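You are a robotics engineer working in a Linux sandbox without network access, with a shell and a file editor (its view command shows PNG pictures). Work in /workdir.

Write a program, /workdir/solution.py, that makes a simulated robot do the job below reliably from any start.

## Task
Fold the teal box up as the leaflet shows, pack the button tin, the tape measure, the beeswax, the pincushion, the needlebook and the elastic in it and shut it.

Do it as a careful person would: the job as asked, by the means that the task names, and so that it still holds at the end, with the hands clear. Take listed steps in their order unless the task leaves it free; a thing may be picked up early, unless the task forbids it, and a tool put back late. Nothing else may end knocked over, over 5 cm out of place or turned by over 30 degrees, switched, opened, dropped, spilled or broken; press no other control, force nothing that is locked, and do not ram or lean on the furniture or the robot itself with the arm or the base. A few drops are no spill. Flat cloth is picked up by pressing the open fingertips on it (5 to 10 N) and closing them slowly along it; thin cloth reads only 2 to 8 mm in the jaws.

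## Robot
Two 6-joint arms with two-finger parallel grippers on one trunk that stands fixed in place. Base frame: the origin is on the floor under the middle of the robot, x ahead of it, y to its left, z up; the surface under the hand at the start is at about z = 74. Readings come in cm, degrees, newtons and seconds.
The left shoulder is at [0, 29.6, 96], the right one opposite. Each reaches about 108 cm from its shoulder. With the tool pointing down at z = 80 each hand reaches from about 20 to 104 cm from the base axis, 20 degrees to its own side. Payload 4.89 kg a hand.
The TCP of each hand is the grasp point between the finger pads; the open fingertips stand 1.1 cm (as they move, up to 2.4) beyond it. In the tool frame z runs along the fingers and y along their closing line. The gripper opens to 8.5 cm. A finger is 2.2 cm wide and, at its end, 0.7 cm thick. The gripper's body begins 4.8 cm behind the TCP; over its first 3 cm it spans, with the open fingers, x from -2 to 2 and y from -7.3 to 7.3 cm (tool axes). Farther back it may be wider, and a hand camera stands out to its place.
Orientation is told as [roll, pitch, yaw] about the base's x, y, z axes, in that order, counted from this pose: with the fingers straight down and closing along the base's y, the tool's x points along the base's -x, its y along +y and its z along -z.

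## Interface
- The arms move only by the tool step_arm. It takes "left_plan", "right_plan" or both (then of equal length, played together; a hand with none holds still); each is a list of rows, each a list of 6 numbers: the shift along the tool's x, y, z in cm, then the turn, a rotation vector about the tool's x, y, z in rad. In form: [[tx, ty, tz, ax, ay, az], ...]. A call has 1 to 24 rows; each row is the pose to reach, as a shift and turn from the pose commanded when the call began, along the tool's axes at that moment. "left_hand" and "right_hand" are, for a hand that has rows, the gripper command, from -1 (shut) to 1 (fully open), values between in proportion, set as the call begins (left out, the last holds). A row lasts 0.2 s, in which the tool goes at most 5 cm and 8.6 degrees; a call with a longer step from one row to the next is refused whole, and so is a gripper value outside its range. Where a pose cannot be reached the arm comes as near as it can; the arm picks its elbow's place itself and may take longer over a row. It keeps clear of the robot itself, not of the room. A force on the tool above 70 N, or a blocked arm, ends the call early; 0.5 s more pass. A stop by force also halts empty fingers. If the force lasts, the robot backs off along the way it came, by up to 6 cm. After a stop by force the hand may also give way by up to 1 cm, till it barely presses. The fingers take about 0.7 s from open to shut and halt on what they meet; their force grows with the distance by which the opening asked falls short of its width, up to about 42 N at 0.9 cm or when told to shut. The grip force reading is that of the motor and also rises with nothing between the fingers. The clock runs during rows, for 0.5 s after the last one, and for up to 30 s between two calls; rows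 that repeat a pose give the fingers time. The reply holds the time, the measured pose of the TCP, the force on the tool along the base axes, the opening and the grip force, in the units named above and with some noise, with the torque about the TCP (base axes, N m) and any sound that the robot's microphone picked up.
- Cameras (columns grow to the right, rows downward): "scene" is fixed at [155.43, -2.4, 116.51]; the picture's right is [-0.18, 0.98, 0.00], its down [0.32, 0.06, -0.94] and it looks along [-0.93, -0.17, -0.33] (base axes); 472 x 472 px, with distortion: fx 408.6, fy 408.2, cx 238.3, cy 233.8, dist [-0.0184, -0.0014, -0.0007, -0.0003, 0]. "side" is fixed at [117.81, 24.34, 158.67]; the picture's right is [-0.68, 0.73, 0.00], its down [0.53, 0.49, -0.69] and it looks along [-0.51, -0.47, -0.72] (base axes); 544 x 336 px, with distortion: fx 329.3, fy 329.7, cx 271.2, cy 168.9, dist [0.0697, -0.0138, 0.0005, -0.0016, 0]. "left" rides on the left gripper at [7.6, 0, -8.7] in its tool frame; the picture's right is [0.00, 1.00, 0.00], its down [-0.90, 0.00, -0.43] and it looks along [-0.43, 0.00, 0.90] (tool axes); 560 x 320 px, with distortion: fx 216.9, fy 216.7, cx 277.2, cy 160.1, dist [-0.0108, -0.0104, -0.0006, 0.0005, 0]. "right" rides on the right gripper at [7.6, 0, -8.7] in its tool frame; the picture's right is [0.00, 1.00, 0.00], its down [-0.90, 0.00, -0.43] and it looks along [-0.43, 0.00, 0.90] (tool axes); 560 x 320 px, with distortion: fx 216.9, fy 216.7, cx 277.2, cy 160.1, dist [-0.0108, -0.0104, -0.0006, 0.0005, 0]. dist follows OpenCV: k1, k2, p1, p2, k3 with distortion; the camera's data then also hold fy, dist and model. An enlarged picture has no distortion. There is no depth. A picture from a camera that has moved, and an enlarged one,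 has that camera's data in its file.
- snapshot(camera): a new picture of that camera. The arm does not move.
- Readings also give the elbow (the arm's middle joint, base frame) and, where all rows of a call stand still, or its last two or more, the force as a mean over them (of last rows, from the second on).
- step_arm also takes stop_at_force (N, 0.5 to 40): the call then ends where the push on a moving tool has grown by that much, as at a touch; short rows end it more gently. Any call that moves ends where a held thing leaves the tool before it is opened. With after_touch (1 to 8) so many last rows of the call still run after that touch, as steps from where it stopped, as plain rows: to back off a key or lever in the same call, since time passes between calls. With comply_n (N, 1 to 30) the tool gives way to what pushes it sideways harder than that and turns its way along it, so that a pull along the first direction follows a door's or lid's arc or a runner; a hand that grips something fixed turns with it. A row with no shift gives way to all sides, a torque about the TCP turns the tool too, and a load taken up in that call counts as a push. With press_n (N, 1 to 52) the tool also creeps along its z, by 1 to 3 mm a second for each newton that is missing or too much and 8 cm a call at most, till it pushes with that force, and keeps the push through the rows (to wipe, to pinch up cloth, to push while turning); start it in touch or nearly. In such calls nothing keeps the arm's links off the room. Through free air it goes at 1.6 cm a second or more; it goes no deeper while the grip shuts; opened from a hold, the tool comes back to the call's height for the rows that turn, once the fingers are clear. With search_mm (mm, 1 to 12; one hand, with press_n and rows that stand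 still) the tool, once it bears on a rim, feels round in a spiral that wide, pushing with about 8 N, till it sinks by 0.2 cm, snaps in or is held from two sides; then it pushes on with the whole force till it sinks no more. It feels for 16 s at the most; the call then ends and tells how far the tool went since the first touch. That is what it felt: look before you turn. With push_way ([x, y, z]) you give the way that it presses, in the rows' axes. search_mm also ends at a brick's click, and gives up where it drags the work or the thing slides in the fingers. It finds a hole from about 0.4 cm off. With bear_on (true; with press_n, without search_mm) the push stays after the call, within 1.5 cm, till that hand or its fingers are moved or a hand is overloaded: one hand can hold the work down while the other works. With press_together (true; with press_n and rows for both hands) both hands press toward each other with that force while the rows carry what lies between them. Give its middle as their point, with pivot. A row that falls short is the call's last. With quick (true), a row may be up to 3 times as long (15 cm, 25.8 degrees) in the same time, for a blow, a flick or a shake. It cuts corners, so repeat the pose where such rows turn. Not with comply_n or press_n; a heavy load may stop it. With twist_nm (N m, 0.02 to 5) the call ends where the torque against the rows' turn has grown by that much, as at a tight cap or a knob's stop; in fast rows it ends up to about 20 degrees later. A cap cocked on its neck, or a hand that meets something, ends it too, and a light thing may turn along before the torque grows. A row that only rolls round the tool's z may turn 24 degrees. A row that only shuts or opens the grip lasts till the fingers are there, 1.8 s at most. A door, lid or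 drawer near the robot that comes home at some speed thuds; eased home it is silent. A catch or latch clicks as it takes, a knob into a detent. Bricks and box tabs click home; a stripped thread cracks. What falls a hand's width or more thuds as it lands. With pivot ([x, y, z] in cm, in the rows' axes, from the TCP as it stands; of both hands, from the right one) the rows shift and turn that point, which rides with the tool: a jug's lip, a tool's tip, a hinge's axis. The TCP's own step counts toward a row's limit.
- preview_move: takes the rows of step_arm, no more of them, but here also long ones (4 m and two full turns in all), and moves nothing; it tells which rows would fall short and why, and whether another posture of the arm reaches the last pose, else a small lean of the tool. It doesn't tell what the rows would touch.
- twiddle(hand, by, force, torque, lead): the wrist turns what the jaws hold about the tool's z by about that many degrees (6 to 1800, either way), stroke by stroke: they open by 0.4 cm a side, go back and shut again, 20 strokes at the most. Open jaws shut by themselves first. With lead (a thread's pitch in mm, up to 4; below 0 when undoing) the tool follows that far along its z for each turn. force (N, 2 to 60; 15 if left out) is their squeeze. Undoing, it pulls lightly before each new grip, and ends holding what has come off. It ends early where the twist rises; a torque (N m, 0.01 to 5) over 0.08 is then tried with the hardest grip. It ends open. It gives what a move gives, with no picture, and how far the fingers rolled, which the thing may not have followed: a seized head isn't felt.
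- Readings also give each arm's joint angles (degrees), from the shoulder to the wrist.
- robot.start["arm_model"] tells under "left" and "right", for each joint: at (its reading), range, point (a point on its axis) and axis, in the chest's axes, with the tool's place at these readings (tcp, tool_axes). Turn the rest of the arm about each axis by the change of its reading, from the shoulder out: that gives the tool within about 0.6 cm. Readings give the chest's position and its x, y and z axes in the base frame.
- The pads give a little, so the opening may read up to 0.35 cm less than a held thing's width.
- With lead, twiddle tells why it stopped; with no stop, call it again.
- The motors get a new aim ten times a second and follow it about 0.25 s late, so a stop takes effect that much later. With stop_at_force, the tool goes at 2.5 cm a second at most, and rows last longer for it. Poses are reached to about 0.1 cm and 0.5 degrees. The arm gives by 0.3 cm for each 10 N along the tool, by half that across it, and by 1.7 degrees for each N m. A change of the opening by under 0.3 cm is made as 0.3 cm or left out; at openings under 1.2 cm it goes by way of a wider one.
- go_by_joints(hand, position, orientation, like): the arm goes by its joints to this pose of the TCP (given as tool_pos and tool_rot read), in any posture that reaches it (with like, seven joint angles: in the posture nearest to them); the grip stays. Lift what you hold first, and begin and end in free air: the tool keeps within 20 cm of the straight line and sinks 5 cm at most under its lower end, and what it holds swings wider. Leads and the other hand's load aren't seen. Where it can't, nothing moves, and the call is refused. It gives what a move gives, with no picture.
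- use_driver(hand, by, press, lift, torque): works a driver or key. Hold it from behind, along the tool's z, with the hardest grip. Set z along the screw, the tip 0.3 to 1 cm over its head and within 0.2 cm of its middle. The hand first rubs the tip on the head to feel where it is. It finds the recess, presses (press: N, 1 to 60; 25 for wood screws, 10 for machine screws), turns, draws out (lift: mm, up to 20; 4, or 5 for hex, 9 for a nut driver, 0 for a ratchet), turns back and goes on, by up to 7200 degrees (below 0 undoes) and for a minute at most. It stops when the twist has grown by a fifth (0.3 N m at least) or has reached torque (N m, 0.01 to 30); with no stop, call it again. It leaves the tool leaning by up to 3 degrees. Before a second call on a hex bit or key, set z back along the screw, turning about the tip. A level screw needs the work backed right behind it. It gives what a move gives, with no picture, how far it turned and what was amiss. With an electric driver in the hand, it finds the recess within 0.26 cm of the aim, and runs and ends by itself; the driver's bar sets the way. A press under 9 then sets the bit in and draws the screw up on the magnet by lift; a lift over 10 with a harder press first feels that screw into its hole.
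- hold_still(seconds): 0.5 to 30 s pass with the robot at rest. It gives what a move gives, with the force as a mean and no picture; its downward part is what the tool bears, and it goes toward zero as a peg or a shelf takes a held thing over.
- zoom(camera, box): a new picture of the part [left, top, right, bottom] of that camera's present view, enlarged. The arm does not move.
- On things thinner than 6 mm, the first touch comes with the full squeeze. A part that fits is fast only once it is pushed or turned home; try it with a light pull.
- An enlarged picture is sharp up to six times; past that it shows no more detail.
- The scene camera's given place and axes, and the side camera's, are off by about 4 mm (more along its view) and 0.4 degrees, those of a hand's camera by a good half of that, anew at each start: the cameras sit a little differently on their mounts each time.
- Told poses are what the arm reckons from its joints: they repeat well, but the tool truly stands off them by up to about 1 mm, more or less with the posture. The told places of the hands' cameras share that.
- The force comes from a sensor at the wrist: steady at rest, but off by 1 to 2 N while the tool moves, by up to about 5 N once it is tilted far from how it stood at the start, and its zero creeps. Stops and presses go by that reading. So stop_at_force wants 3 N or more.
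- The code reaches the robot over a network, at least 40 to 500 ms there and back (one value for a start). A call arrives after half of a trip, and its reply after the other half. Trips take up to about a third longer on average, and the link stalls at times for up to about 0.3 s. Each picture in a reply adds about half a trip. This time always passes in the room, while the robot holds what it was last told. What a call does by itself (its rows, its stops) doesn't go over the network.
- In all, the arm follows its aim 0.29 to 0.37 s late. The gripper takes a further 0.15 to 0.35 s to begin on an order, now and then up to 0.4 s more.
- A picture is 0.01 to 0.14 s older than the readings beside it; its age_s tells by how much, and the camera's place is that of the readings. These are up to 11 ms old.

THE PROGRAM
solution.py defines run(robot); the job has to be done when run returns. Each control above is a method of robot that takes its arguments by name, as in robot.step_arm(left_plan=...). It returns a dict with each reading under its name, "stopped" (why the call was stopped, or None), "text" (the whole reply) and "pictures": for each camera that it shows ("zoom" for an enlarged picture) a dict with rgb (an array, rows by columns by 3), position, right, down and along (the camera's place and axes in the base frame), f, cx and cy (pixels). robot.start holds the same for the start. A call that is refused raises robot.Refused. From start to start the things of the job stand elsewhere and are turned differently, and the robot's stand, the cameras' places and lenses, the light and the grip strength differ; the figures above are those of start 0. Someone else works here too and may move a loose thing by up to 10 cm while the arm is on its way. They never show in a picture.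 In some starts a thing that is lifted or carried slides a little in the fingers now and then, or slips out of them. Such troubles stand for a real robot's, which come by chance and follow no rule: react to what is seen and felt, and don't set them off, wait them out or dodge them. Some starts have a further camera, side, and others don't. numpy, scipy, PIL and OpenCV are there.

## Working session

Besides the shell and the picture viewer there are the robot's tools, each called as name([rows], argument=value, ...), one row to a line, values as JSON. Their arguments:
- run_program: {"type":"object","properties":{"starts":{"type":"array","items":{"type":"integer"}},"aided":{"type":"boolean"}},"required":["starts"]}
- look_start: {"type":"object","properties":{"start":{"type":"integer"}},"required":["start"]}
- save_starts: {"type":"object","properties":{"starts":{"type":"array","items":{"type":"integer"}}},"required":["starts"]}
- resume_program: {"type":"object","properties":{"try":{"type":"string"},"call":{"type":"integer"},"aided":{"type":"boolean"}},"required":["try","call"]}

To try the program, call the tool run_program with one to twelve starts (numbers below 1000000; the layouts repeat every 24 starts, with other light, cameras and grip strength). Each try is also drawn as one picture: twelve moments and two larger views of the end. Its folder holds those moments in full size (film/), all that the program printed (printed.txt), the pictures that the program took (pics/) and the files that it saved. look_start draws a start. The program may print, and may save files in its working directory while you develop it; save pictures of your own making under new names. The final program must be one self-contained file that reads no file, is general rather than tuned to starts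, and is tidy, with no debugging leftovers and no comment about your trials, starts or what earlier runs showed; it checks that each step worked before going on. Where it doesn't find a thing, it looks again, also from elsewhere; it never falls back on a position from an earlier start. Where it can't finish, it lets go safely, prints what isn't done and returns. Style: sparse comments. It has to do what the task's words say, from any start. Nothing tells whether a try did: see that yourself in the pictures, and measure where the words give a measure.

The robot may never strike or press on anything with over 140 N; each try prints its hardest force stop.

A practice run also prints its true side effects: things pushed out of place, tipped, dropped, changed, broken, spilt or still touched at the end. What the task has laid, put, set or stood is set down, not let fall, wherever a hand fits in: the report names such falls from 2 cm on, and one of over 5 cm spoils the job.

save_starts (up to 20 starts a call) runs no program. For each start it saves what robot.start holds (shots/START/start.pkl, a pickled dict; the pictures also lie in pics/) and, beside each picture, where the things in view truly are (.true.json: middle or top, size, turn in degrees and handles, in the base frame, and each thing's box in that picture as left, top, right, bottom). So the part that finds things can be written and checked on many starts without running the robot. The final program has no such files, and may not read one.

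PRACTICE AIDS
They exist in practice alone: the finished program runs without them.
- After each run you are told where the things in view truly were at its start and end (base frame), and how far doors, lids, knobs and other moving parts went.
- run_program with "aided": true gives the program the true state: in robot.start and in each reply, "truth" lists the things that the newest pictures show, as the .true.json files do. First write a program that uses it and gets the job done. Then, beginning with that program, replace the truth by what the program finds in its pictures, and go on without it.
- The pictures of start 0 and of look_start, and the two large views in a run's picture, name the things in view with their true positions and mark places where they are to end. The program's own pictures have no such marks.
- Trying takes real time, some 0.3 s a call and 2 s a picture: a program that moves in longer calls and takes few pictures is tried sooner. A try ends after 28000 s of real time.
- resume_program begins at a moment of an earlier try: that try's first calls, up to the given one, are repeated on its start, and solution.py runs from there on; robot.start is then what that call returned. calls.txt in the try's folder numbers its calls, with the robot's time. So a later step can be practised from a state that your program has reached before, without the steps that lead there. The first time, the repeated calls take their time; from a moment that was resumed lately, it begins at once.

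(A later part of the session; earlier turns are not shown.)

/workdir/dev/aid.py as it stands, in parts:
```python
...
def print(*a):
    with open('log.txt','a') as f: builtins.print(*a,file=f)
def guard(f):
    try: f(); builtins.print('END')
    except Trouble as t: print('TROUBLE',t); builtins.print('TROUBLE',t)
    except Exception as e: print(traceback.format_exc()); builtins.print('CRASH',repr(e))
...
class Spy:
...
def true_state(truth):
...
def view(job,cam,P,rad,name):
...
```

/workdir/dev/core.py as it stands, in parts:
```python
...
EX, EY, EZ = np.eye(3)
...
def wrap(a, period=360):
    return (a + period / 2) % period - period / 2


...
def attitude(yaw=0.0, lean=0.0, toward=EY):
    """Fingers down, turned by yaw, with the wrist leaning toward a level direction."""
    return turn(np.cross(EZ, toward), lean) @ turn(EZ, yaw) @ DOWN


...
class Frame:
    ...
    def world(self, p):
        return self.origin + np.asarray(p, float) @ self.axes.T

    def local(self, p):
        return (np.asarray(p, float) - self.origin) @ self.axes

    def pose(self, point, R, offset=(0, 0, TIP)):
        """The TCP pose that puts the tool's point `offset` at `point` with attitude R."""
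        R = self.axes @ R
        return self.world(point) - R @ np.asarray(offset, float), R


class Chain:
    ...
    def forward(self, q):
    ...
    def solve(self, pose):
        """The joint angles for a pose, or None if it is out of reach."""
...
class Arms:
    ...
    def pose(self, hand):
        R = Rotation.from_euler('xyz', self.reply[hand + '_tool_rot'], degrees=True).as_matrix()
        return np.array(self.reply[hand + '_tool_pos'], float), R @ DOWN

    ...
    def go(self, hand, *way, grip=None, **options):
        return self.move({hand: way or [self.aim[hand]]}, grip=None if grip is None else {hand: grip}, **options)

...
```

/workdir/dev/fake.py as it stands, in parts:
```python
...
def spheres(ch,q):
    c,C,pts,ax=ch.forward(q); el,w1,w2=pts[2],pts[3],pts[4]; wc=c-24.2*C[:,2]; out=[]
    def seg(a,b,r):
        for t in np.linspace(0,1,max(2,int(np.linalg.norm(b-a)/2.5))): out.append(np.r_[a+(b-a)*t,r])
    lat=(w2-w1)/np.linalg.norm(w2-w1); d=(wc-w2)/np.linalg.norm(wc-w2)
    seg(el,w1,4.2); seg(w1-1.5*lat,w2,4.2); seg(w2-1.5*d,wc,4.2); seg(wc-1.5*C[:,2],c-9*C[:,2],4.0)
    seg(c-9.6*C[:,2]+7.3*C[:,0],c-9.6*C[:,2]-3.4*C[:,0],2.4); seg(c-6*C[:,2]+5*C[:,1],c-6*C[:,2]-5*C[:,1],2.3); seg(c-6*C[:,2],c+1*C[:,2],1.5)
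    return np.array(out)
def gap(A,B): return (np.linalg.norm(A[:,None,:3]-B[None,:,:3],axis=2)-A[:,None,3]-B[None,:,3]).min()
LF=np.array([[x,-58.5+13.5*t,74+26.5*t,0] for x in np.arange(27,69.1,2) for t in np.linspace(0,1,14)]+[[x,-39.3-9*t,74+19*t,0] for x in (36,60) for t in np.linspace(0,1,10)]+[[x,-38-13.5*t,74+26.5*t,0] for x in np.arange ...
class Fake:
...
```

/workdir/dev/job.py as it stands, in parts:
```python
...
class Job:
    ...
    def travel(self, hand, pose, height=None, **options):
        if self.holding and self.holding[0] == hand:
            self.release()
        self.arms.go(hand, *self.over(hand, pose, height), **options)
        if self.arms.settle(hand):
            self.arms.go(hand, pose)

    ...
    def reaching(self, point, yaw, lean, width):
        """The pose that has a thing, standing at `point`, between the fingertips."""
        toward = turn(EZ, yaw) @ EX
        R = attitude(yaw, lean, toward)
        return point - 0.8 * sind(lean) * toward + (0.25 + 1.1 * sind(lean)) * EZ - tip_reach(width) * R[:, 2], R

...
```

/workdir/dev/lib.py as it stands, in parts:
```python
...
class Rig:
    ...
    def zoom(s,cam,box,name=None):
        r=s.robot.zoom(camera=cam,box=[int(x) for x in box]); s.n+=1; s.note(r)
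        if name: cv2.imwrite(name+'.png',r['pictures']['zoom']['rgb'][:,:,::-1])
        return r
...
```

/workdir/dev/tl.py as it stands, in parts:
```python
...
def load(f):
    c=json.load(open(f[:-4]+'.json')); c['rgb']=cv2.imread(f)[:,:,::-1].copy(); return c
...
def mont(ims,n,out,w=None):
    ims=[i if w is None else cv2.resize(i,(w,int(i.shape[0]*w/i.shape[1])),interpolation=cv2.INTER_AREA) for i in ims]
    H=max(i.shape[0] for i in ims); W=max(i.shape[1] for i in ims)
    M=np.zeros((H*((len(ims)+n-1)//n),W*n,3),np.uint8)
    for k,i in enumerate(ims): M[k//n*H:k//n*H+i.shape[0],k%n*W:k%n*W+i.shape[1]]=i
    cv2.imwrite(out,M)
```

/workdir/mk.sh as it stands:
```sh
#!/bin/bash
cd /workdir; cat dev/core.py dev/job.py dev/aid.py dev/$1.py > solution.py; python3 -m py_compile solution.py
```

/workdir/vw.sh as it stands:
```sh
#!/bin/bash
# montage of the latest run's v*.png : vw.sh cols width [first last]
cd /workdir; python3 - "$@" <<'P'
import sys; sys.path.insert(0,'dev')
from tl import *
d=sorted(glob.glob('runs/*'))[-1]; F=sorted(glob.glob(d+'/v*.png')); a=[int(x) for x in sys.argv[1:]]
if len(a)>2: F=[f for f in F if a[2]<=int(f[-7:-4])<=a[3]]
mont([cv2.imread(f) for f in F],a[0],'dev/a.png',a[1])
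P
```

View /workdir/dev/a.png

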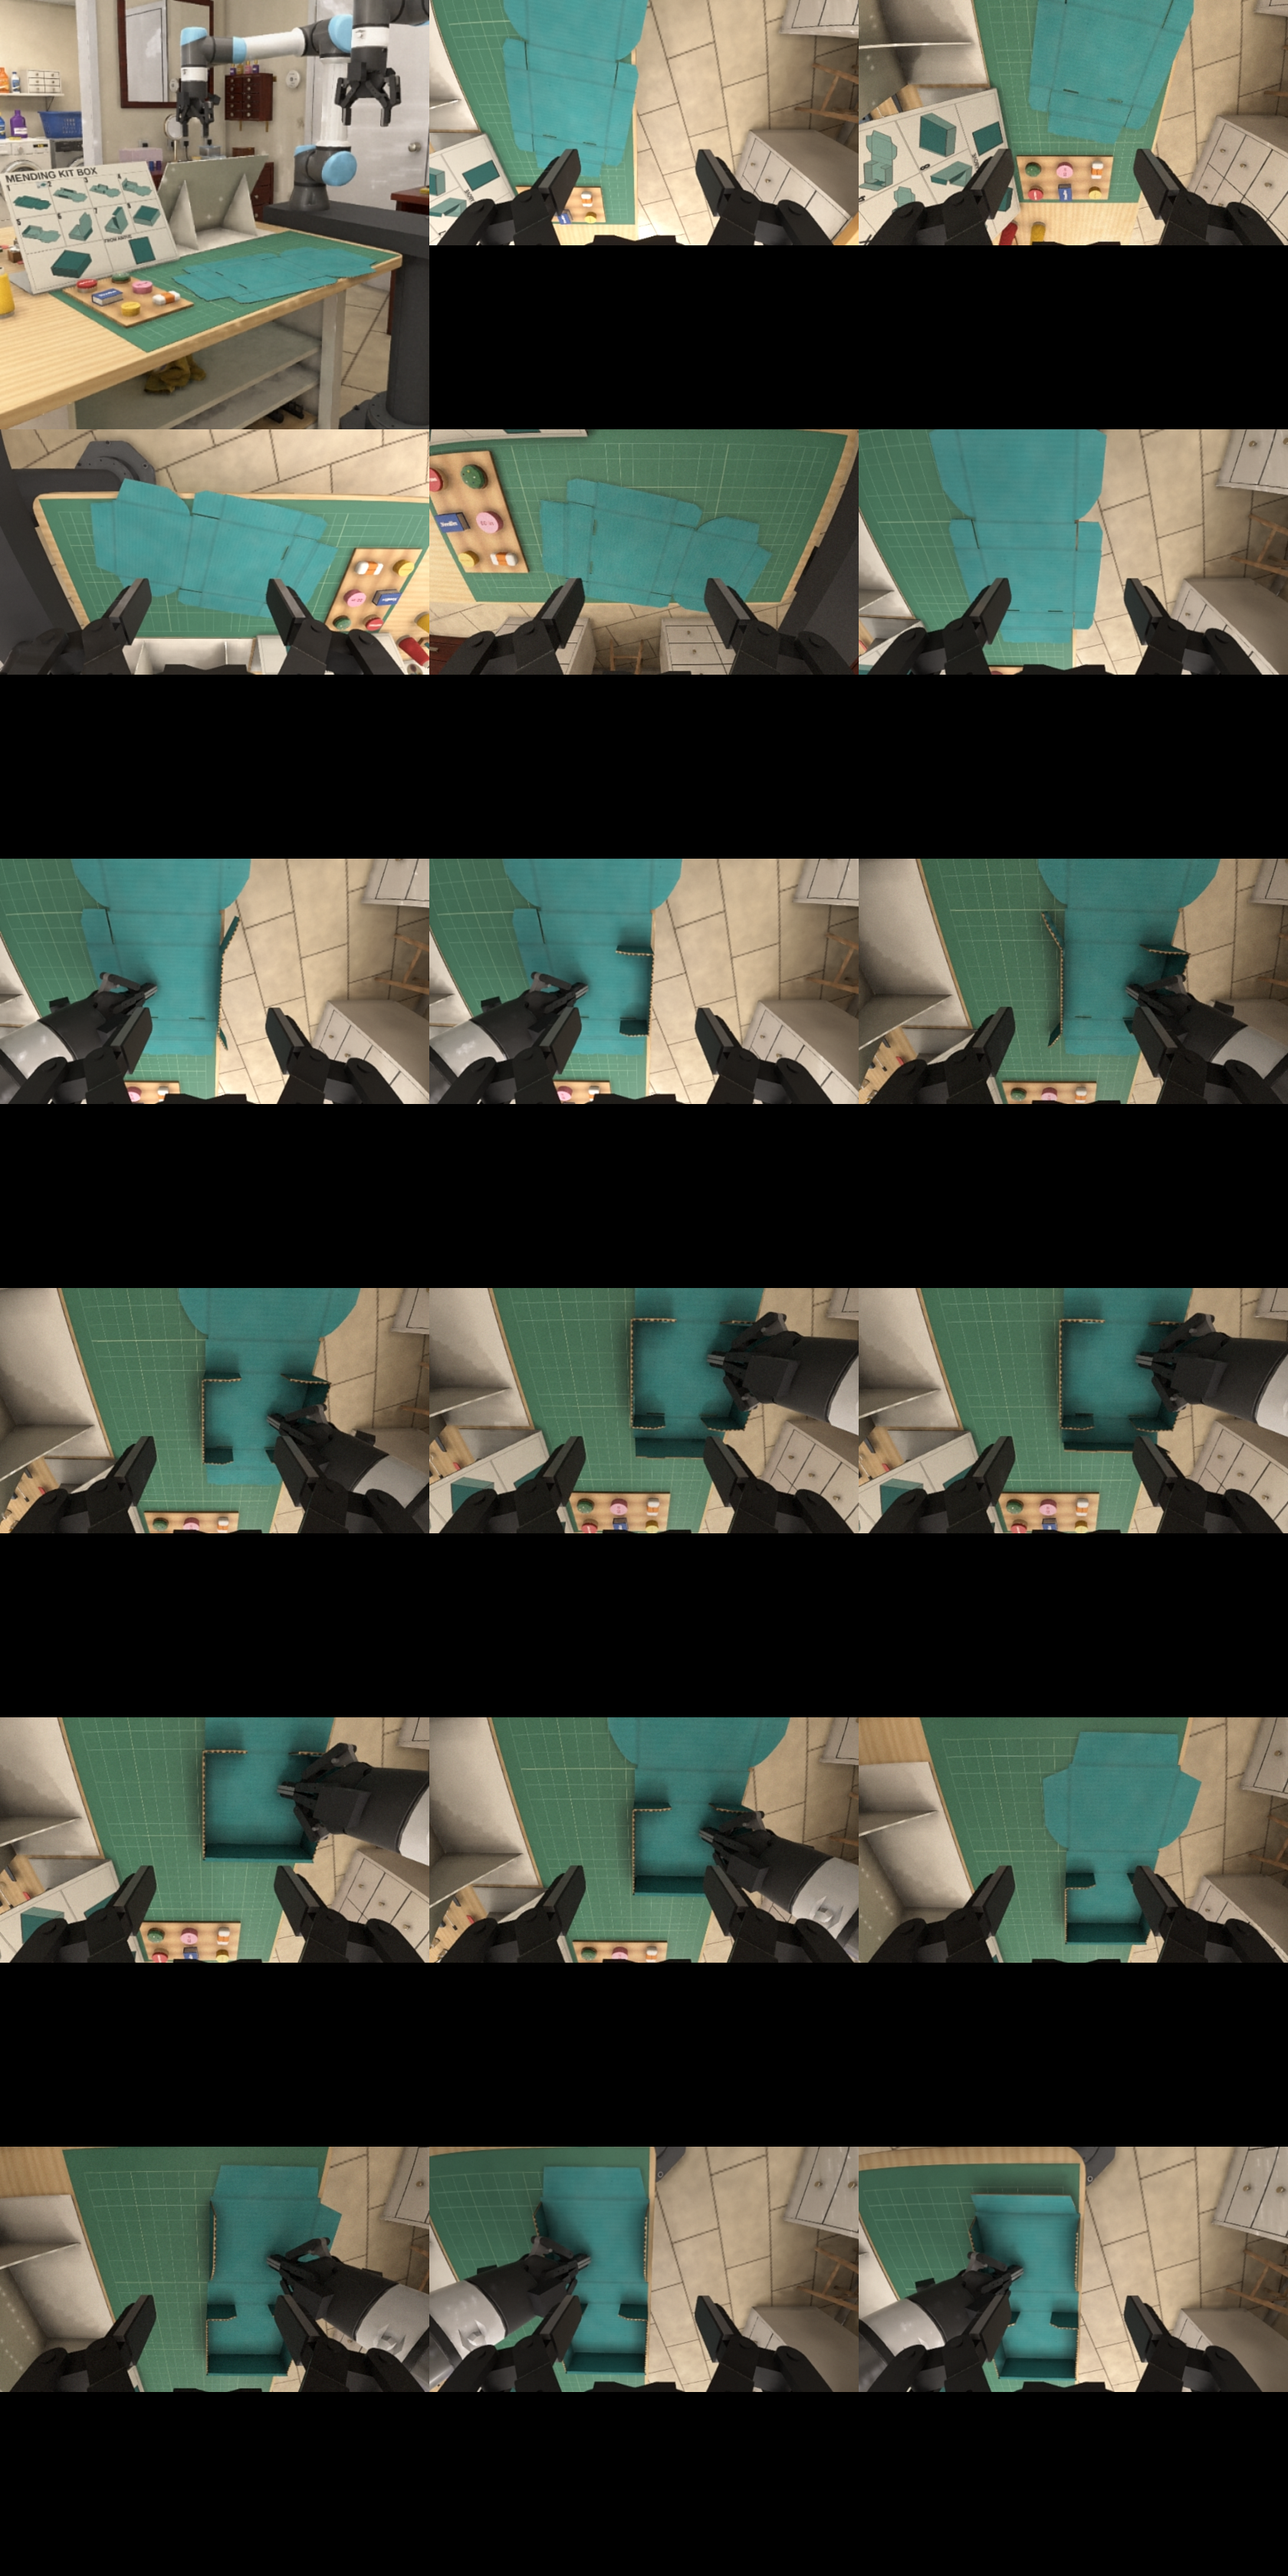

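save_starts(starts=[24,25,26,27,28,29,30,31,32,33,34,35,36,37,38,39,40,41,65,89])

```text
shots/24: start.pkl, pics/000_scene.true.json, pics/000_right.true.json, pics/000_left.true.json, pics/000_side.true.json
shots/25: start.pkl, pics/000_scene.true.json, pics/000_right.true.json, pics/000_left.true.json, pics/000_side.true.json
shots/26: start.pkl, pics/000_scene.true.json, pics/000_right.true.json, pics/000_left.true.json, pics/000_side.true.json
shots/27: start.pkl, pics/000_scene.true.json, pics/000_right.true.json, pics/000_left.true.json, pics/000_side.true.json
shots/28: start.pkl, pics/000_scene.true.json, pics/000_right.true.json, pics/000_left.true.json, pics/000_side.true.json
shots/29: start.pkl, pics/000_scene.true.json, pics/000_right.true.json, pics/000_left.true.json, pics/000_side.true.json
shots/30: start.pkl, pics/000_scene.true.json, pics/000_right.true.json, pics/000_left.true.json, pics/000_side.true.json
shots/31: start.pkl, pics/000_scene.true.json, pics/000_right.true.json, pics/000_left.true.json, pics/000_side.true.json
shots/32: start.pkl, pics/000_scene.true.json, pics/000_right.true.json, pics/000_left.true.json, pics/000_side.true.json
shots/33: start.pkl, pics/000_scene.true.json, pics/000_right.true.json, pics/000_left.true.json, pics/000_side.true.json
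shots/34: start.pkl, pics/000_scene.true.json, pics/000_right.true.json, pics/000_left.true.json, pics/000_side.true.json
shots/35: start.pkl, pics/000_scene.true.json, pics/000_right.true.json, pics/000_left.true.json, pics/000_side.true.json
shots/36: start.pkl, pics/000_scene.true.json, pics/000_right.true.json, pics/000_left.true.json, pics/000_side.true.json
shots/37: start.pkl, pics/000_scene.true.json, pics/000_right.true.json, pics/000_left.true.json, pics/000_side.true.json
shots/38: start.pkl, pics/000_scene.true.json, pics/000_right.true.json, pics/000_left.true.json, pics/000_side.true.json
shots/39: start.pkl, pics/000_scene.true.json, pics/000_right.true.json, pics/000_left.true.json, pics/000_side.true.json
shots/40: start.pkl, pics/000_scene.true.json, pics/000_right.true.json, pics/000_left.true.json, pics/000_side.true.json
shots/41: start.pkl, pics/000_scene.true.json, pics/000_right.true.json, pics/000_left.true.json, pics/000_side.true.json
shots/65: start.pkl, pics/000_scene.true.json, pics/000_right.true.json, pics/000_left.true.json, pics/000_side.true.json
shots/89: start.pkl, pics/000_scene.true.json, pics/000_right.true.json, pics/000_left.true.json, pics/000_side.true.json
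```

```bash
cd /workdir && python3 - <<'P'
import sys; sys.path.insert(0,'dev')
from tl import *
F=sorted(glob.glob('runs/040_start14/L*.png'))
mont([cv2.imread(f) for f in F[18:] if '192' not in f][:12],3,'dev/a.png',560)
import os
for n in sorted(int(x) for x in os.listdir('shots')):
    T={t['name']:t for f in glob.glob(f'shots/{n}/pics/*.true.json') for t in json.load(open(f))['things']}
    s=pickle.load(open(f'shots/{n}/start.pkl','rb'))
    g=lambda k:('%5.1f %5.1f %4.0f'%(*T[k]['centre'][:2],T[k]['yaw']) if k in T else ' '*16)
    print(n,g('teal box'),'|',g('elastic'),'|',g('needlebook'),'|',g('button tin'),'z%.2f'%T['teal box']['foot_top_z'][0] if 'teal box' in T else '',np.round(s['left_tool_pos']),np.round(s['right_tool_pos']),len(s['pictures']))
print(T['elastic'],T['pincushion'])
P
```

```text
0  63.5 -22.9  101 |  93.0 -13.0  177 | 102.0 -22.1 -176 | 102.0 -31.0  180 z74.10 [ 47.   7. 113.] [ 55. -51. 114.] 4
1  59.8 -15.9  123 |  98.0 -13.0  177 | 107.0 -22.0 -176 | 107.0 -31.0 -180 z74.10 [ 54.  15. 108.] [ 54. -34. 109.] 4
2  59.3 -15.7   97 |  93.0 -13.0  177 | 102.0 -22.0 -176 | 102.0 -31.0 -180 z74.10 [ 47.   6. 114.] [ 48. -29. 114.] 4
3  58.4 -15.7  116 |  93.0 -13.0  177 | 102.0 -22.1 -176 | 102.0 -31.0  180 z74.10 [ 47.   3. 113.] [ 45. -39. 105.] 4
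4  59.8 -23.9  115 |  93.0 -18.0  177 | 102.0 -27.0 -176 | 102.0 -36.0 -180 z74.10 [ 55.   9. 104.] [ 60. -47. 114.] 4
5  63.2 -16.9  102 |  93.0 -18.0  177 | 102.0 -27.0 -176 | 102.0 -36.0 -180 z74.10 [ 55.  12. 107.] [ 52. -43. 104.] 4
6  62.8 -22.0  105 |  93.0 -18.0  177 | 102.0 -27.0 -176 | 102.0 -36.0 -180 z74.10 [ 47.   6. 113.] [ 48. -40. 107.] 4
7  62.5 -12.2  126 |  93.0 -13.0  177 | 102.0 -22.0 -176 | 102.0 -31.0 -180 z74.10 [ 54.  15. 109.] [ 68. -42. 105.] 4
8  68.4 -23.3   80 |  98.0 -18.0  177 | 107.0 -27.0 -176 | 107.0 -36.0 -180 z74.10 [ 55.  11. 112.] [ 54. -47. 108.] 4
9  61.5 -12.3   75 |  93.0 -13.0  177 | 102.0 -22.1 -176 | 102.0 -31.0  180 z74.10 [ 54.  15. 104.] [ 49. -28. 109.] 4
10  63.1 -15.2   66 |  93.0 -13.0  177 | 102.0 -22.1 -176 | 102.0 -31.0  180 z74.10 [ 54.  14. 109.] [ 60. -51. 109.] 4
11  65.0 -25.2  106 |  93.0 -18.0  177 | 102.0 -27.1 -176 | 102.0 -36.0  180 z74.10 [ 55.   9. 106.] [ 48. -38. 109.] 4
12  61.9 -18.3   67 |  93.0 -13.0  177 | 102.0 -22.1 -176 | 102.0 -31.0  180 z74.10 [ 55.  12. 113.] [ 61. -45. 110.] 4
13  62.0 -23.0   97 |  93.0 -13.0  177 | 102.0 -22.0 -176 | 102.0 -31.0 -180 z74.10 [ 55.  10. 111.] [ 53. -44. 107.] 4
14  64.0 -13.4   78 |  93.0 -13.0  177 | 102.0 -22.0 -176 | 102.0 -31.0 -180 z74.10 [ 55.   9. 113.] [ 56. -47. 108.] 4
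15  58.1 -23.8   83 |  93.0 -13.0  177 | 102.0 -22.0 -176 | 102.0 -31.0 -180 z74.10 [ 59.  14. 110.] [ 55. -43. 109.] 4
16  59.9 -21.2   73 |  93.0 -13.0  177 | 102.0 -22.0 -176 | 102.0 -31.0 -180 z74.10 [ 55.  11. 105.] [ 59. -44. 107.] 4
17  60.7  26.5  103 |  82.0  49.5 -138 |  94.8  49.5 -131 | 101.1  43.2 -135 z74.10 [ 47.  60. 104.] [ 47.   7. 111.] 4
18  63.1 -26.1   89 |  93.0 -18.0  177 | 102.0 -27.0 -176 | 102.0 -36.0 -180 z74.10 [ 56.   5. 109.] [ 54. -42. 112.] 4
19  65.0 -20.6   78 |  93.0 -13.0  177 | 102.0 -22.1 -176 | 102.0 -31.0  180 z74.10 [ 56.   6. 110.] [ 62. -39. 113.] 4
20  61.5 -12.4   71 |  93.0 -13.0  177 | 102.0 -22.0 -176 | 102.0 -31.0 -180 z74.10 [ 55.  10. 112.] [ 56. -44. 106.] 4
21  64.3 -21.3  108 |  93.0 -13.0  177 | 102.0 -22.0 -176 | 102.0 -31.0 -180 z74.10 [ 56.   5. 108.] [ 49. -36. 112.] 4
22  60.1 -22.4   67 |  93.0 -18.0  177 | 102.0 -27.1 -176 | 102.0 -36.0  180 z74.10 [ 56.   8. 107.] [ 58. -39. 111.] 4
23  56.5 -18.2   79 |  93.0 -13.0  177 | 102.0 -22.1 -176 | 102.0 -31.0  180 z74.10 [ 55.   9. 109.] [ 64. -39. 113.] 4
24  63.5 -22.9  101 |  93.0 -13.0  177 | 102.0 -22.0 -176 | 102.0 -31.0 -180 z74.10 [ 56.   6. 104.] [ 49. -35. 112.] 4
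25  59.8 -15.9  123 |  98.0 -13.0  177 | 107.0 -22.0 -176 | 107.0 -31.0 -180 z74.10 [ 61.  13. 105.] [ 50. -41. 105.] 4
26  59.3 -15.7   97 |  93.0 -13.0  177 | 102.0 -22.0 -176 | 102.0 -31.0 -180 z74.10 [ 56.   5. 109.] [ 52. -40. 104.] 4
27  58.4 -15.7  116 |  93.0 -13.0  177 | 102.0 -22.1 -176 | 102.0 -31.0  180 z74.10 [ 55.  13. 104.] [ 60. -37. 110.] 4
28  59.8 -24.0  115 |  93.0 -18.0  177 | 102.0 -27.1 -176 | 102.0 -36.0  180 z74.10 [ 56.   6. 109.] [ 51. -38. 110.] 4
29  63.2 -16.9  102 |  93.0 -18.0  177 | 102.0 -27.0 -176 | 102.0 -36.0 -180 z74.10 [ 55.  13. 107.] [ 48. -40. 106.] 4
30  62.8 -22.0  105 |  93.0 -18.0  177 | 102.0 -27.0 -176 | 102.0 -36.0 -180 z74.10 [ 47.   5. 111.] [ 47. -38. 105.] 4
31  62.5 -12.2  126 |  93.0 -13.0  177 | 102.0 -22.1 -176 | 102.0 -31.0  180 z74.10 [ 54.  14. 112.] [ 54. -37. 110.] 4
32  68.4 -23.3   80 |  98.0 -18.0  177 | 107.0 -27.0 -176 | 107.0 -36.0 -180 z74.10 [ 55.  10. 108.] [ 54. -43. 109.] 4
33  61.5 -12.3   75 |  93.0 -13.0  177 | 102.0 -22.1 -176 | 102.0 -31.0  180 z74.10 [ 56.   7. 109.] [ 61. -46. 110.] 4
34  63.1 -15.2   66 |  93.0 -13.0  177 | 102.0 -22.1 -176 | 102.0 -31.0  180 z74.10 [ 55.   9. 105.] [ 65. -46. 109.] 4
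35  65.0 -25.2  106 |  93.0 -18.0  177 | 102.0 -27.1 -176 | 102.0 -36.0  180 z74.10 [ 55.   9. 110.] [ 54. -55. 107.] 4
36  61.9 -18.3   68 |  93.0 -13.0  177 | 102.0 -22.0 -176 | 102.0 -31.0 -180 z74.10 [ 56.   6. 106.] [ 46. -38. 113.] 4
37  62.0 -23.0   97 |  93.0 -13.0  177 | 102.0 -22.1 -176 | 102.0 -31.0  180 z74.10 [ 56.   7. 109.] [ 52. -39. 107.] 4
38  64.0 -13.4   78 |  93.0 -13.0  177 | 102.0 -22.0 -176 | 102.0 -31.0 -180 z74.10 [ 55.   9. 111.] [ 50. -32. 112.] 4
39  58.1 -23.8   83 |  93.0 -13.0  177 | 102.0 -22.0 -176 | 102.0 -31.0 -180 z74.10 [ 47.   3. 111.] [ 51. -34. 113.] 4
40  59.9 -21.2   73 |  93.0 -13.0  177 | 102.0 -22.1 -176 | 102.0 -31.0  180 z74.10 [ 55.  12. 112.] [ 59. -39. 114.] 4
41  60.7  26.5  103 |  82.0  49.5 -138 |  94.8  49.5 -131 | 101.1  43.2 -135 z74.10 [ 49.  54. 106.] [ 47.   6. 113.] 4
65  60.7  26.5  103 |  82.0  49.5 -138 |  94.8  49.5 -131 | 101.1  43.1 -135 z74.10 [ 54.  52. 114.] [ 56.   1. 106.] 4
89  60.7  26.5  103 |  82.0  49.5 -138 |  94.8  49.5 -131 | 101.1  43.1 -135 z74.10 [ 47.  52. 113.] [ 56.   4. 105.] 4
{'name': 'elastic', 'centre': [82.0, 49.5, 75.8], 'size': [5.6, 3.0, 1.7], 'yaw': -138.0, 'tilt': 0, 'foot_top_z': [74.9, 76.6], 'box': [258, 217, 277, 235]} {'name': 'pincushion', 'centre': [94.8, 36.8, 75.9], 'size': [4.6, 4.5, 2.0], 'yaw': -135.0, 'tilt': 0, 'foot_top_z': [74.9, 76.9], 'box': [219, 251, 234, 265]}
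```

View /workdir/dev/a.png

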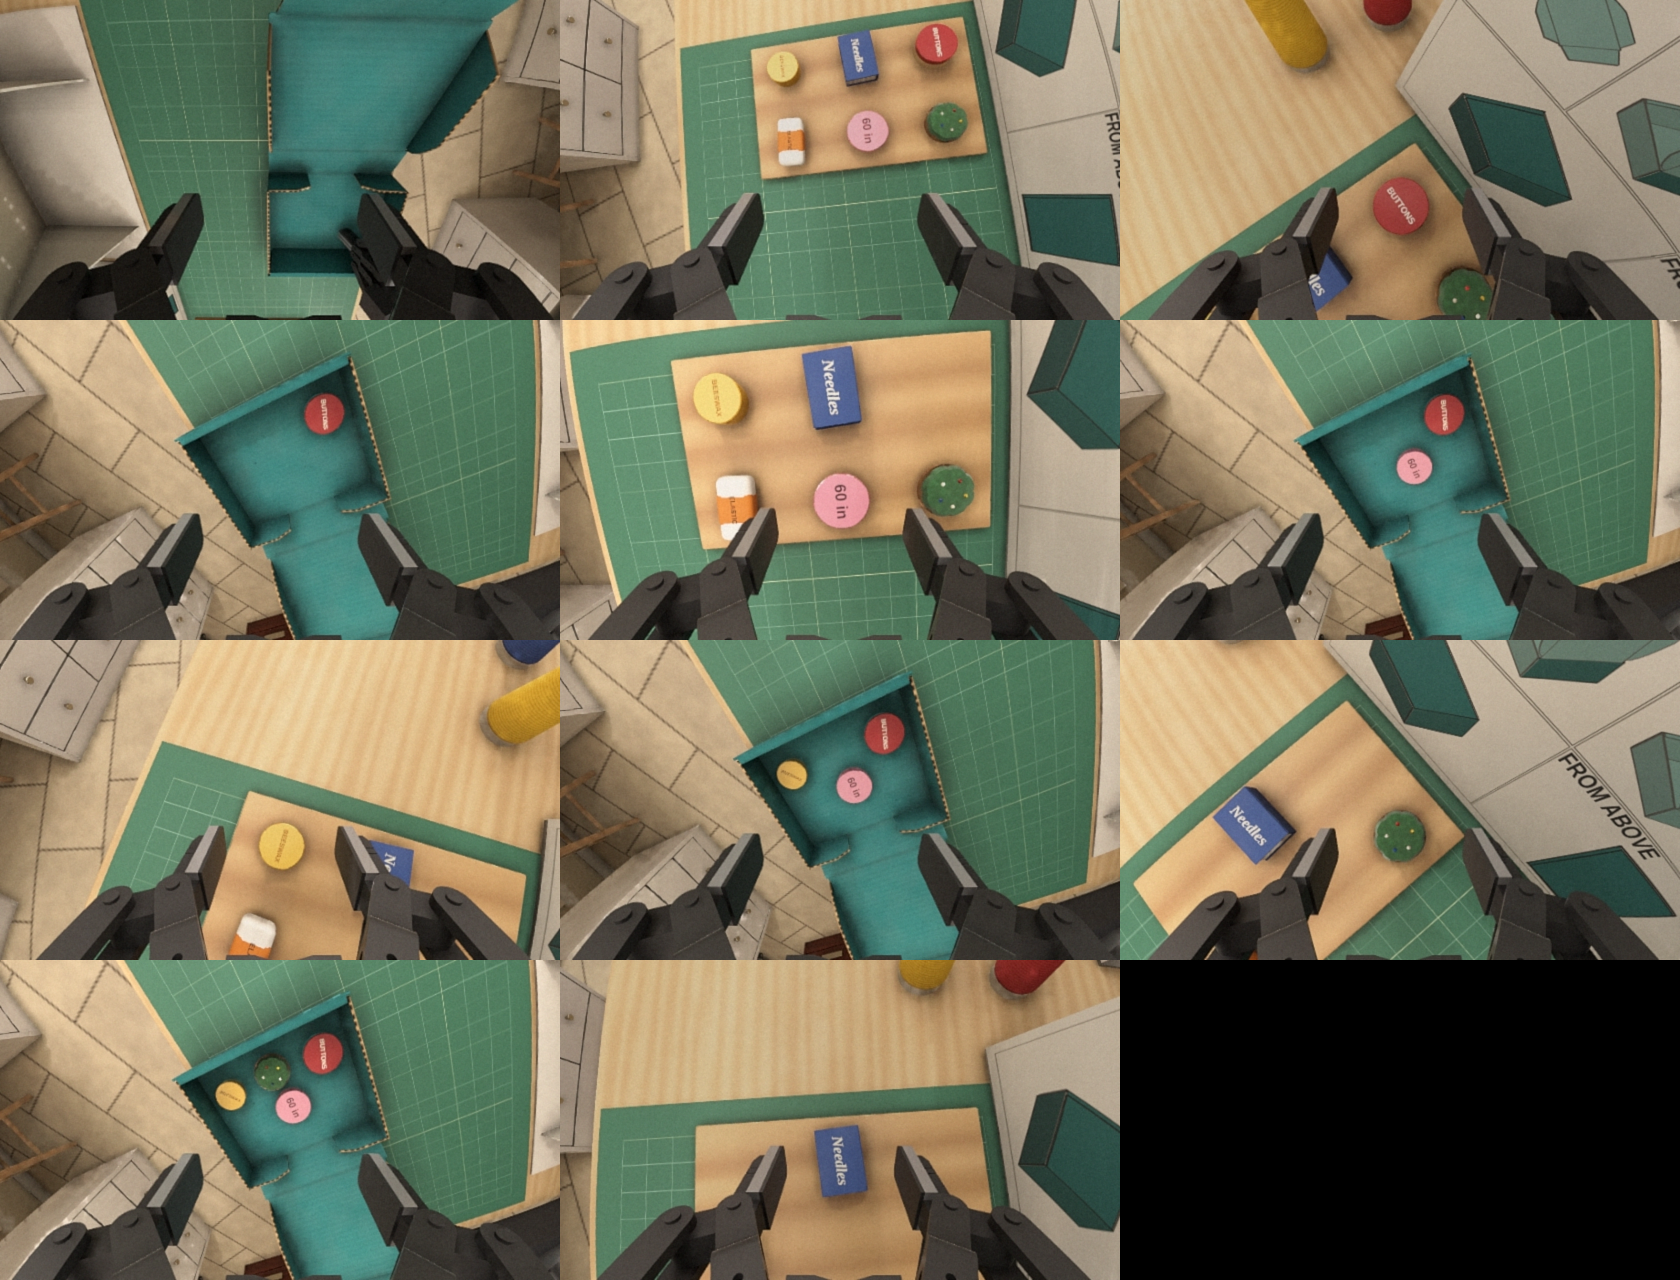

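```bash
cd /workdir && grep -n -i -A3 "needle\|^19[0-9] \|! 19" runs/040_start1/log.txt | head -30; tail -5 runs/040_start1/log.txt; sed -n 1,200p runs/040_start1/calls.txt | sed -n 190,198p | cut -c1-200; cat > dev/k6.py <<'P'
import sys; sys.argv=['x',sys.argv[1]]
src=open('/workdir/dev/fake.py').read().split("Eyes.shot=")[0]; exec(src)
rb=Fake(int(sys.argv[1])); job=Job(rb); T=rb.th
yaw=wrap(T['elastic']['yaw']-177); f=Frame(np.r_[T['elastic']['centre'][:2],74.07],yaw); job.table=t=Frame(f.world([20-93,2+13,0]),yaw)
lf=LF.copy(); lf[:,:3]=t.world(LF[:,:3]); ch=job.arms.chains['right']
for name in ('button tin','pincushion','needlebook'):
  p=np.r_[T[name]['centre'][:2],74.9]; print(name,p)
  for lean in (21,28,36,40,44,50):
    row=[]
    for yaw in (110,120,130,140,150,160,170,180):
        g=[]
        for dz in (0,7):
            q=ch.solve(job.reaching(p+dz*EZ,yaw,lean,7))
            if q is not None: g.append((gap(spheres(ch,q),lf),q[2],t.local(ch.forward(q)[2][3])[1]))
        row.append('%5.1f/%2.0f/%3.0f'%(min(x[0] for x in g),min(x[1] for x in g),g[0][2]) if len(g)==2 else '     -      ')
    print(lean,' '.join(row))
P
python3 dev/k6.py 1; python3 dev/k6.py 8
```

```text
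24: ! 194 the right forearm leant on something, up to 11 N']
25:195 r ground 74.92 yaw -210 lean 40 [ 44.3 -26.5   1. ] F [ 0. -0.  1.] w 7.08 H-0
26:197 r gripped gf 21 [ 44.  -26.3   1.6] F [-0. -0. -1.] w 4.56 H0
27:199 r above [ 4.2 -6.3  7.4] F [ 1. -0. -1.] w 4.56 H0
28-201 r set 0.02 [ 4.2 -6.3  1.1] F [0. 0. 1.] w 4.56 H-0
29-206 t497 box [37.29 -9.06] 3.0 
30-210 r ground 74.89 yaw -186 lean 18 [ 35.4 -16.9   0.4] F [-0.  0.  1.] w 7.04 H-0
--
47:TROUBLE the needlebook is not between the fingers
247 r set 0.03 [4.8 0.4 0.9] F [0. 0. 1.] w 4.6 H0
251 t600 box [37.29 -9.06] 3.0 
255 r ground 74.92 yaw -184 lean 33 [ 44.5 -17.4   1. ] F [-1.  0.  1.] w 6.2 H0
257 r gripped gf 0 [ 44.4 -17.3   1.6] F [-0.  0. -1.] w 3.16 H0
TROUBLE the needlebook is not between the fingers
190 467.4 s snapshot
191 470.0 s step_arm
192 471.1 s step_arm
193 471.4 s snapshot
194 473.4 s step_arm
195 475.5 s step_arm
196 476.6 s step_arm
197 479.5 s step_arm
198 481.3 s step_arm
button tin [107.  -31.   74.9]
21      -            -            -            -            -            -            -            -      
28      -            -            -            -            -         0.5/10/-42  -0.7/19/-44  -1.8/22/-45
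36      -            -            -            -         1.9/18/-39   1.0/27/-41  -0.5/32/-43  -2.8/35/-45
40      -            -            -            -         2.2/22/-38   1.2/31/-40  -1.2/36/-43  -2.9/38/-45
44      -            -            -         3.7/ 9/-35   2.6/25/-38   0.7/33/-40  -1.7/38/-43  -3.4/41/-45
50      -            -            -         4.3/12/-34   2.7/27/-37   0.3/36/-39  -2.7/41/-42  -3.2/44/-45
pincushion [ 98.  -31.   74.9]
21   3.6/18/-38   3.5/29/-39   2.9/36/-39   2.1/41/-40   1.2/45/-41   0.1/48/-43  -1.1/50/-44  -2.3/51/-45
28   4.9/22/-36   5.0/34/-36   4.3/41/-37   3.3/47/-39   2.2/52/-40   0.7/55/-42  -0.7/57/-44  -2.2/59/-45
36   5.7/25/-33   5.8/37/-34   5.6/46/-35   4.5/52/-37   3.1/57/-39   1.4/61/-41  -0.5/63/-43  -2.7/65/-45
40   5.7/26/-32   5.8/39/-33   5.8/47/-34   5.0/54/-36   3.3/59/-38   1.2/62/-41  -0.9/65/-43  -2.1/67/-45
44   5.7/27/-31   5.8/39/-32   5.8/48/-33   5.4/54/-35   3.1/60/-38   0.8/64/-40  -0.9/67/-43  -2.2/69/-45
50   5.7/26/-29   5.8/39/-30   5.8/48/-32   5.2/55/-34   2.7/60/-37   0.5/65/-39  -0.7/68/-42  -2.1/70/-45
needlebook [107.  -22.   74.9]
21      -            -            -            -            -            -            -            -      
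28      -            -            -            -            -            -            -            -      
36      -            -            -            -            -         5.1/ 9/-33   3.9/21/-35   3.0/26/-37
40      -            -            -            -            -         5.5/17/-32   4.2/26/-35   3.1/31/-37
44      -            -            -            -            -         5.7/21/-32   4.4/29/-34   3.1/34/-37
50      -            -            -            -         7.4/ 6/-28   6.2/24/-31   4.6/32/-34   2.0/37/-37
button tin [107.  -36.   74.9]
21      -            -            -            -            -            -            -            -      
28      -            -            -            -         3.4/ 2/-40   2.2/18/-41   0.8/23/-43  -0.9/25/-45
36      -            -            -         5.5/11/-36   3.8/24/-38   1.8/31/-40  -0.2/35/-43  -2.0/37/-45
40      -            -            -         5.8/16/-36   3.7/28/-38   1.5/35/-40  -0.7/38/-42  -3.0/40/-45
44      -            -            -         5.7/19/-35   3.4/30/-37   1.2/37/-40  -1.4/41/-42  -2.9/43/-45
50      -            -            -         5.5/21/-34   3.0/32/-36   0.4/39/-39  -2.1/43/-42  -3.4/46/-45
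pincushion [ 98.  -36.   74.9]
21   5.3/25/-37   4.8/34/-38   4.1/40/-39   3.2/44/-40   2.2/48/-41   1.1/50/-42  -0.1/52/-43  -1.2/53/-45
28   5.7/29/-35   5.7/38/-36   5.7/45/-37   4.6/50/-38   3.2/54/-40   1.3/57/-41  -0.6/59/-43  -1.9/60/-45
36   5.7/32/-33   5.8/42/-34   5.8/50/-35   5.8/55/-36   3.8/60/-38   1.7/63/-40  -0.2/65/-43  -2.4/66/-45
40   5.7/33/-31   5.8/43/-32   5.8/51/-34   5.7/57/-36   3.6/61/-38   1.6/65/-40   0.0/67/-42  -1.4/68/-45
44   5.7/33/-30   5.8/44/-31   5.8/52/-33   5.7/58/-35   3.4/62/-37   1.5/66/-40   0.0/69/-42  -1.4/70/-45
50   5.7/33/-29   5.8/44/-30   5.8/52/-32   5.5/58/-34   3.0/63/-36   1.2/67/-39   0.3/70/-42  -1.0/71/-45
needlebook [107.  -27.   74.9]
21      -            -            -            -            -            -            -            -      
28      -            -            -            -            -            -         6.3/11/-35   5.3/17/-37
36      -            -            -            -         8.7/ 7/-30   7.7/22/-32   6.8/28/-35   4.9/31/-37
40      -            -            -            -         9.2/15/-30   8.0/26/-32   6.5/32/-34   4.2/35/-37
44      -            -            -            -         9.6/19/-29   8.3/29/-31   6.0/35/-34   3.5/38/-37
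50      -            -            -            -        10.2/21/-28   7.8/32/-31   5.1/38/-34   2.3/41/-37
```

```bash
cd /workdir && cat >> dev/k6.py <<'P'
p=np.r_[T['button tin']['centre'][:2],74.9]
for dz in (0,7):
    q=ch.solve(job.reaching(p+dz*EZ,150,40,7)); A=spheres(ch,q); D=np.linalg.norm(A[:,None,:3]-lf[None,:,:3],axis=2)-A[:,None,3]; i,j=np.unravel_index(D.argmin(),D.shape); print(q,A[i],lf[j],'\n',ch.forward(q)[2])
P
python3 dev/k6.py 1 | tail -14; ls runs/040_start1/ runs/040_start1/film; python3 -c "
import json
for c in ('scene','side'): print(json.load(open('shots/1/pics/000_%s.json'%c))['position'])
print([ (t['name'],t.get('centre'),t.get('size')) for t in json.load(open('shots/1/pics/000_side.true.json'))['things'] if 'teal' not in t['name']])"
```

```text
[   3.68   83.61   22.44  140.97  110.88 -152.96] [ 48.12 -38.58 100.72   4.2 ] [ 48.  -45.  100.5   0. ] 
 [[  6.01 -41.98  95.99]
 [  5.13 -28.21  95.99]
 [ 48.12 -38.58 100.72]
 [ 85.71 -36.16  89.88]
 [ 84.9  -23.48  89.88]
 [ 98.65 -26.18  87.95]]
[   3.68   77.85   24.    136.78  110.88 -152.96] [ 58.37 -37.92 102.63   4.2 ] [ 58.  -45.  100.5   0. ] 
 [[  6.01 -41.98  95.99]
 [  5.13 -28.21  95.99]
 [ 47.43 -38.62 104.93]
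 [ 85.71 -36.16  96.88]
 [ 84.9  -23.48  96.88]
 [ 98.65 -26.18  94.95]]
runs/040_start1/:
L001.pkl
L001.png
L003.pkl
L003.png
L005.pkl
L005.png
L007.pkl
L007.png
L009.pkl
L009.png
L018.pkl
L018.png
L027.pkl
L027.png
L041.pkl
L041.png
L051.pkl
L051.png
L067.pkl
L067.png
L077.pkl
L077.png
L092.pkl
L092.png
L100.pkl
L100.png
L125.pkl
L125.png
L130.pkl
L130.png
L145.pkl
L145.png
L161.pkl
L161.png
L170.pkl
L170.png
L184.pkl
L184.png
L189.pkl
L189.png
L190.pkl
L190.png
L193.pkl
L193.png
L206.pkl
L206.png
L208.pkl
L208.png
L220.pkl
L220.png
L224.pkl
L224.png
L237.pkl
L237.png
L239.pkl
L239.png
L251.pkl
L251.png
L253.pkl
L253.png
calls.txt
film
film.png
log.txt
pics
printed.txt
solution.py

runs/040_start1/film:
00_0s.png
01_23s.png
02_47s.png
03_86s.png
04_115s.png
05_149s.png
06_189s.png
07_240s.png
08_302s.png
09_428s.png
10_521s.png
11_612s.png
[139.63, 53.31, 111.42]
[207.49, 36.63, 187.24]
[('button tin', [107.0, -31.0, 75.9], [4.6, 4.5, 1.9]), ('tape measure', [98.0, -22.0, 75.8], [4.6, 4.5, 1.7]), ('beeswax', [107.0, -13.0, 75.8], [3.8, 3.7, 1.7]), ('pincushion', [98.0, -31.0, 75.9], [4.6, 4.5, 2.0]), ('needlebook', [107.0, -22.0, 75.8], [5.6, 3.8, 1.7]), ('elastic', [98.0, -13.0, 75.8], [5.6, 3.0, 1.7]), ('helicopter leaflet', [53.0, -48.9, 87.3], [42.0, 19.3, 26.5])]
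```

```bash
cd /workdir && cat > dev/x3.py <<'P'
def run(robot):
    job=Job(Spy(robot)); arms=job.arms; sp=arms.robot; e=job.eyes
    def body():
        r=sp.snapshot(camera='scene'); e.box,a=true_state(r['truth']); T=sp.th
        yaw=wrap(T['elastic']['yaw']-177); f=Frame(np.r_[T['elastic']['centre'][:2],74.07],yaw); job.table=f=Frame(f.world([20-93,2+13,0]),yaw)
        job.travel('left',f.pose([30,20,25],attitude(),(0,0,0)))
        p=np.r_[T['button tin']['centre'][:2],74.9]; ch=arms.chains['right']
        for b in ([200,40,360,320],[100,40,420,220],[250,100,350,200]):
            r=sp.zoom(camera='right',box=b); z=r['pictures']['zoom']; print(b,z['rgb'].shape,{k:v for k,v in z.items() if k!='rgb'})
        job.travel('right',job.reaching(p+[-25,10,12],150,40,7),grip=7)
        for yaw,lean in ((139,46),(141,44),(143,44),(145,44),(147,44),(150,44),(150,40)):
            if ch.solve(job.reaching(p+7*EZ,yaw,lean,7)) is None: print('no',yaw,lean); continue
            job.travel('right',job.reaching(p+7*EZ,yaw,lean,7),10)
            arms.go('right',job.reaching(p+0.2*EZ,yaw,lean,7),step=1.5)
            q=ch.solve(arms.aim['right']); print(sp.n,yaw,lean,q.round(1),arms.reply['right_joint angles'],ch.forward(q)[2][2],arms.reply['right_elbow'],arms.pose('right')[0]-arms.aim['right'][0])
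            if yaw in (141,150) and lean==44:
                for c in ('scene','side'): view(job,c,[50,-42,100],16,'%d'%yaw)
        arms.go('right',job.reaching(p+7*EZ,yaw,lean,7),step=1.5)
    guard(body)
P
./mk.sh x3
```

```text
(no output)
```

run_program(starts=[1], aided=true)

```text
start 1: the program ran to its end; ended at 41 s after 26 calls; force stops 0; side effects: none; picture: runs/043_start1/film.png
truly, at the start (base frame, cm): teal box middle [59.8, -15.9, 74.3], turned 123.0 degrees; button tin middle [107.0, -31.0, 75.9], turned -180.0 degrees; teal box inside top [59.6, -16.0, 74.5], turned 123.0 degrees; tape measure middle [98.0, -22.0, 75.8], turned -180.0 degrees; beeswax middle [107.0, -13.0, 75.8], turned -180.0 degrees; pincushion middle [98.0, -31.0, 75.9], turned -180.0 degrees; needlebook middle [107.0, -22.0, 75.8], turned -176.0 degrees; elastic middle [98.0, -13.0, 75.8], turned 177.0 degrees; helicopter leaflet middle [53.0, -48.9, 87.3], turned 0.0 degrees; teal box left back ear middle [57.1, -32.3, 74.4], turned to 0.0 degrees (shut 90.0, open 0.0); teal box left lid wing middle [47.1, -37.6, 74.4], turned to 0.1 degrees (shut 90.0, open 0.0); teal box back wall middle [50.3, -22.1, 74.4], turned to 0.1 degrees (shut 90.0, open 0.0); teal box right front ear middle [62.5, 0.6, 74.3], turned to 0.0 degrees (shut 90.0, open 0.0); teal box lid middle [41.3, -28.0, 74.4], turned to 0.0 degrees (shut 90.0, open 0.0); teal box left side middle [66.5, -26.2, 74.4], turned to -0.0 degrees (shut 90.0, open 0.0); teal box right side middle [53.1, -5.6, 74.3], turned to 0.0 degrees (shut 90.0, open 0.0)
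truly, at the end (base frame, cm): teal box middle [60.0, -16.0, 74.3], turned 124.0 degrees; button tin middle [107.3, -28.2, 75.9], turned -178.0 degrees; teal box inside top [59.8, -16.1, 74.4], turned 124.0 degrees; tape measure middle [98.0, -22.0, 75.8], turned 180.0 degrees; beeswax middle [107.0, -13.0, 75.8], turned 180.0 degrees; pincushion middle [97.9, -31.0, 75.9], turned 180.0 degrees; needlebook middle [107.0, -22.0, 75.8], turned -176.0 degrees; elastic middle [98.0, -13.0, 75.8], turned 177.0 degrees; notions board middle [102.5, -22.0, 74.5], turned 180.0 degrees; box leaflet middle [96.1, -47.4, 87.3], turned -180.0 degrees; yellow thread cone middle [126.0, -32.0, 79.0], turned -180.0 degrees; red thread cone middle [125.0, -42.0, 79.0], turned 180.0 degrees; blue thread cone middle [136.5, -33.0, 79.0], turned -180.0 degrees; upper mast middle [134.2, -43.5, 79.5], turned -180.0 degrees; upper rotor middle [97.5, -61.5, 74.7], turned 0.0 degrees; teal box right front ear middle [62.5, 0.5, 74.3], turned to 0.0 degrees (shut 90.0, open 0.0)
truly, parts that move: teal box left back ear turns from 90 (shut) to 0 (open) degrees: 0 at the start, 0 to 0 on the way, 0 at the end; teal box left lid wing turns from 90 (shut) to 0 (open) degrees: 0.1 at the start, 0.1 to 0.1 on the way, 0.1 at the end; teal box back wall turns from 90 (shut) to 0 (open) degrees: 0.1 at the start, 0.1 to 0.1 on the way, 0.1 at the end; teal box right front ear turns from 90 (shut) to 0 (open) degrees: 0 at the start, 0 to 0 on the way, 0 at the end; teal box lid turns from 90 (shut) to 0 (open) degrees: 0 at the start, 0 to 0 on the way, 0 at the end; teal box left side turns from 90 (shut) to 0 (open) degrees: -0 at the start, -0 to -0 on the way, -0 at the end; teal box right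 side turns from 90 (shut) to 0 (open) degrees: 0 at the start, 0 to 0 on the way, 0 at the end; teal box left front ear turns from 90 (shut) to 0 (open) degrees: -0 at the start, -0 to -0 on the way, -0 at the end
END
```

```bash
cd /workdir && cat runs/042*/log.txt; ./vw.sh 4 400
```

```text
cat: 'runs/042*/log.txt': No such file or directory
```

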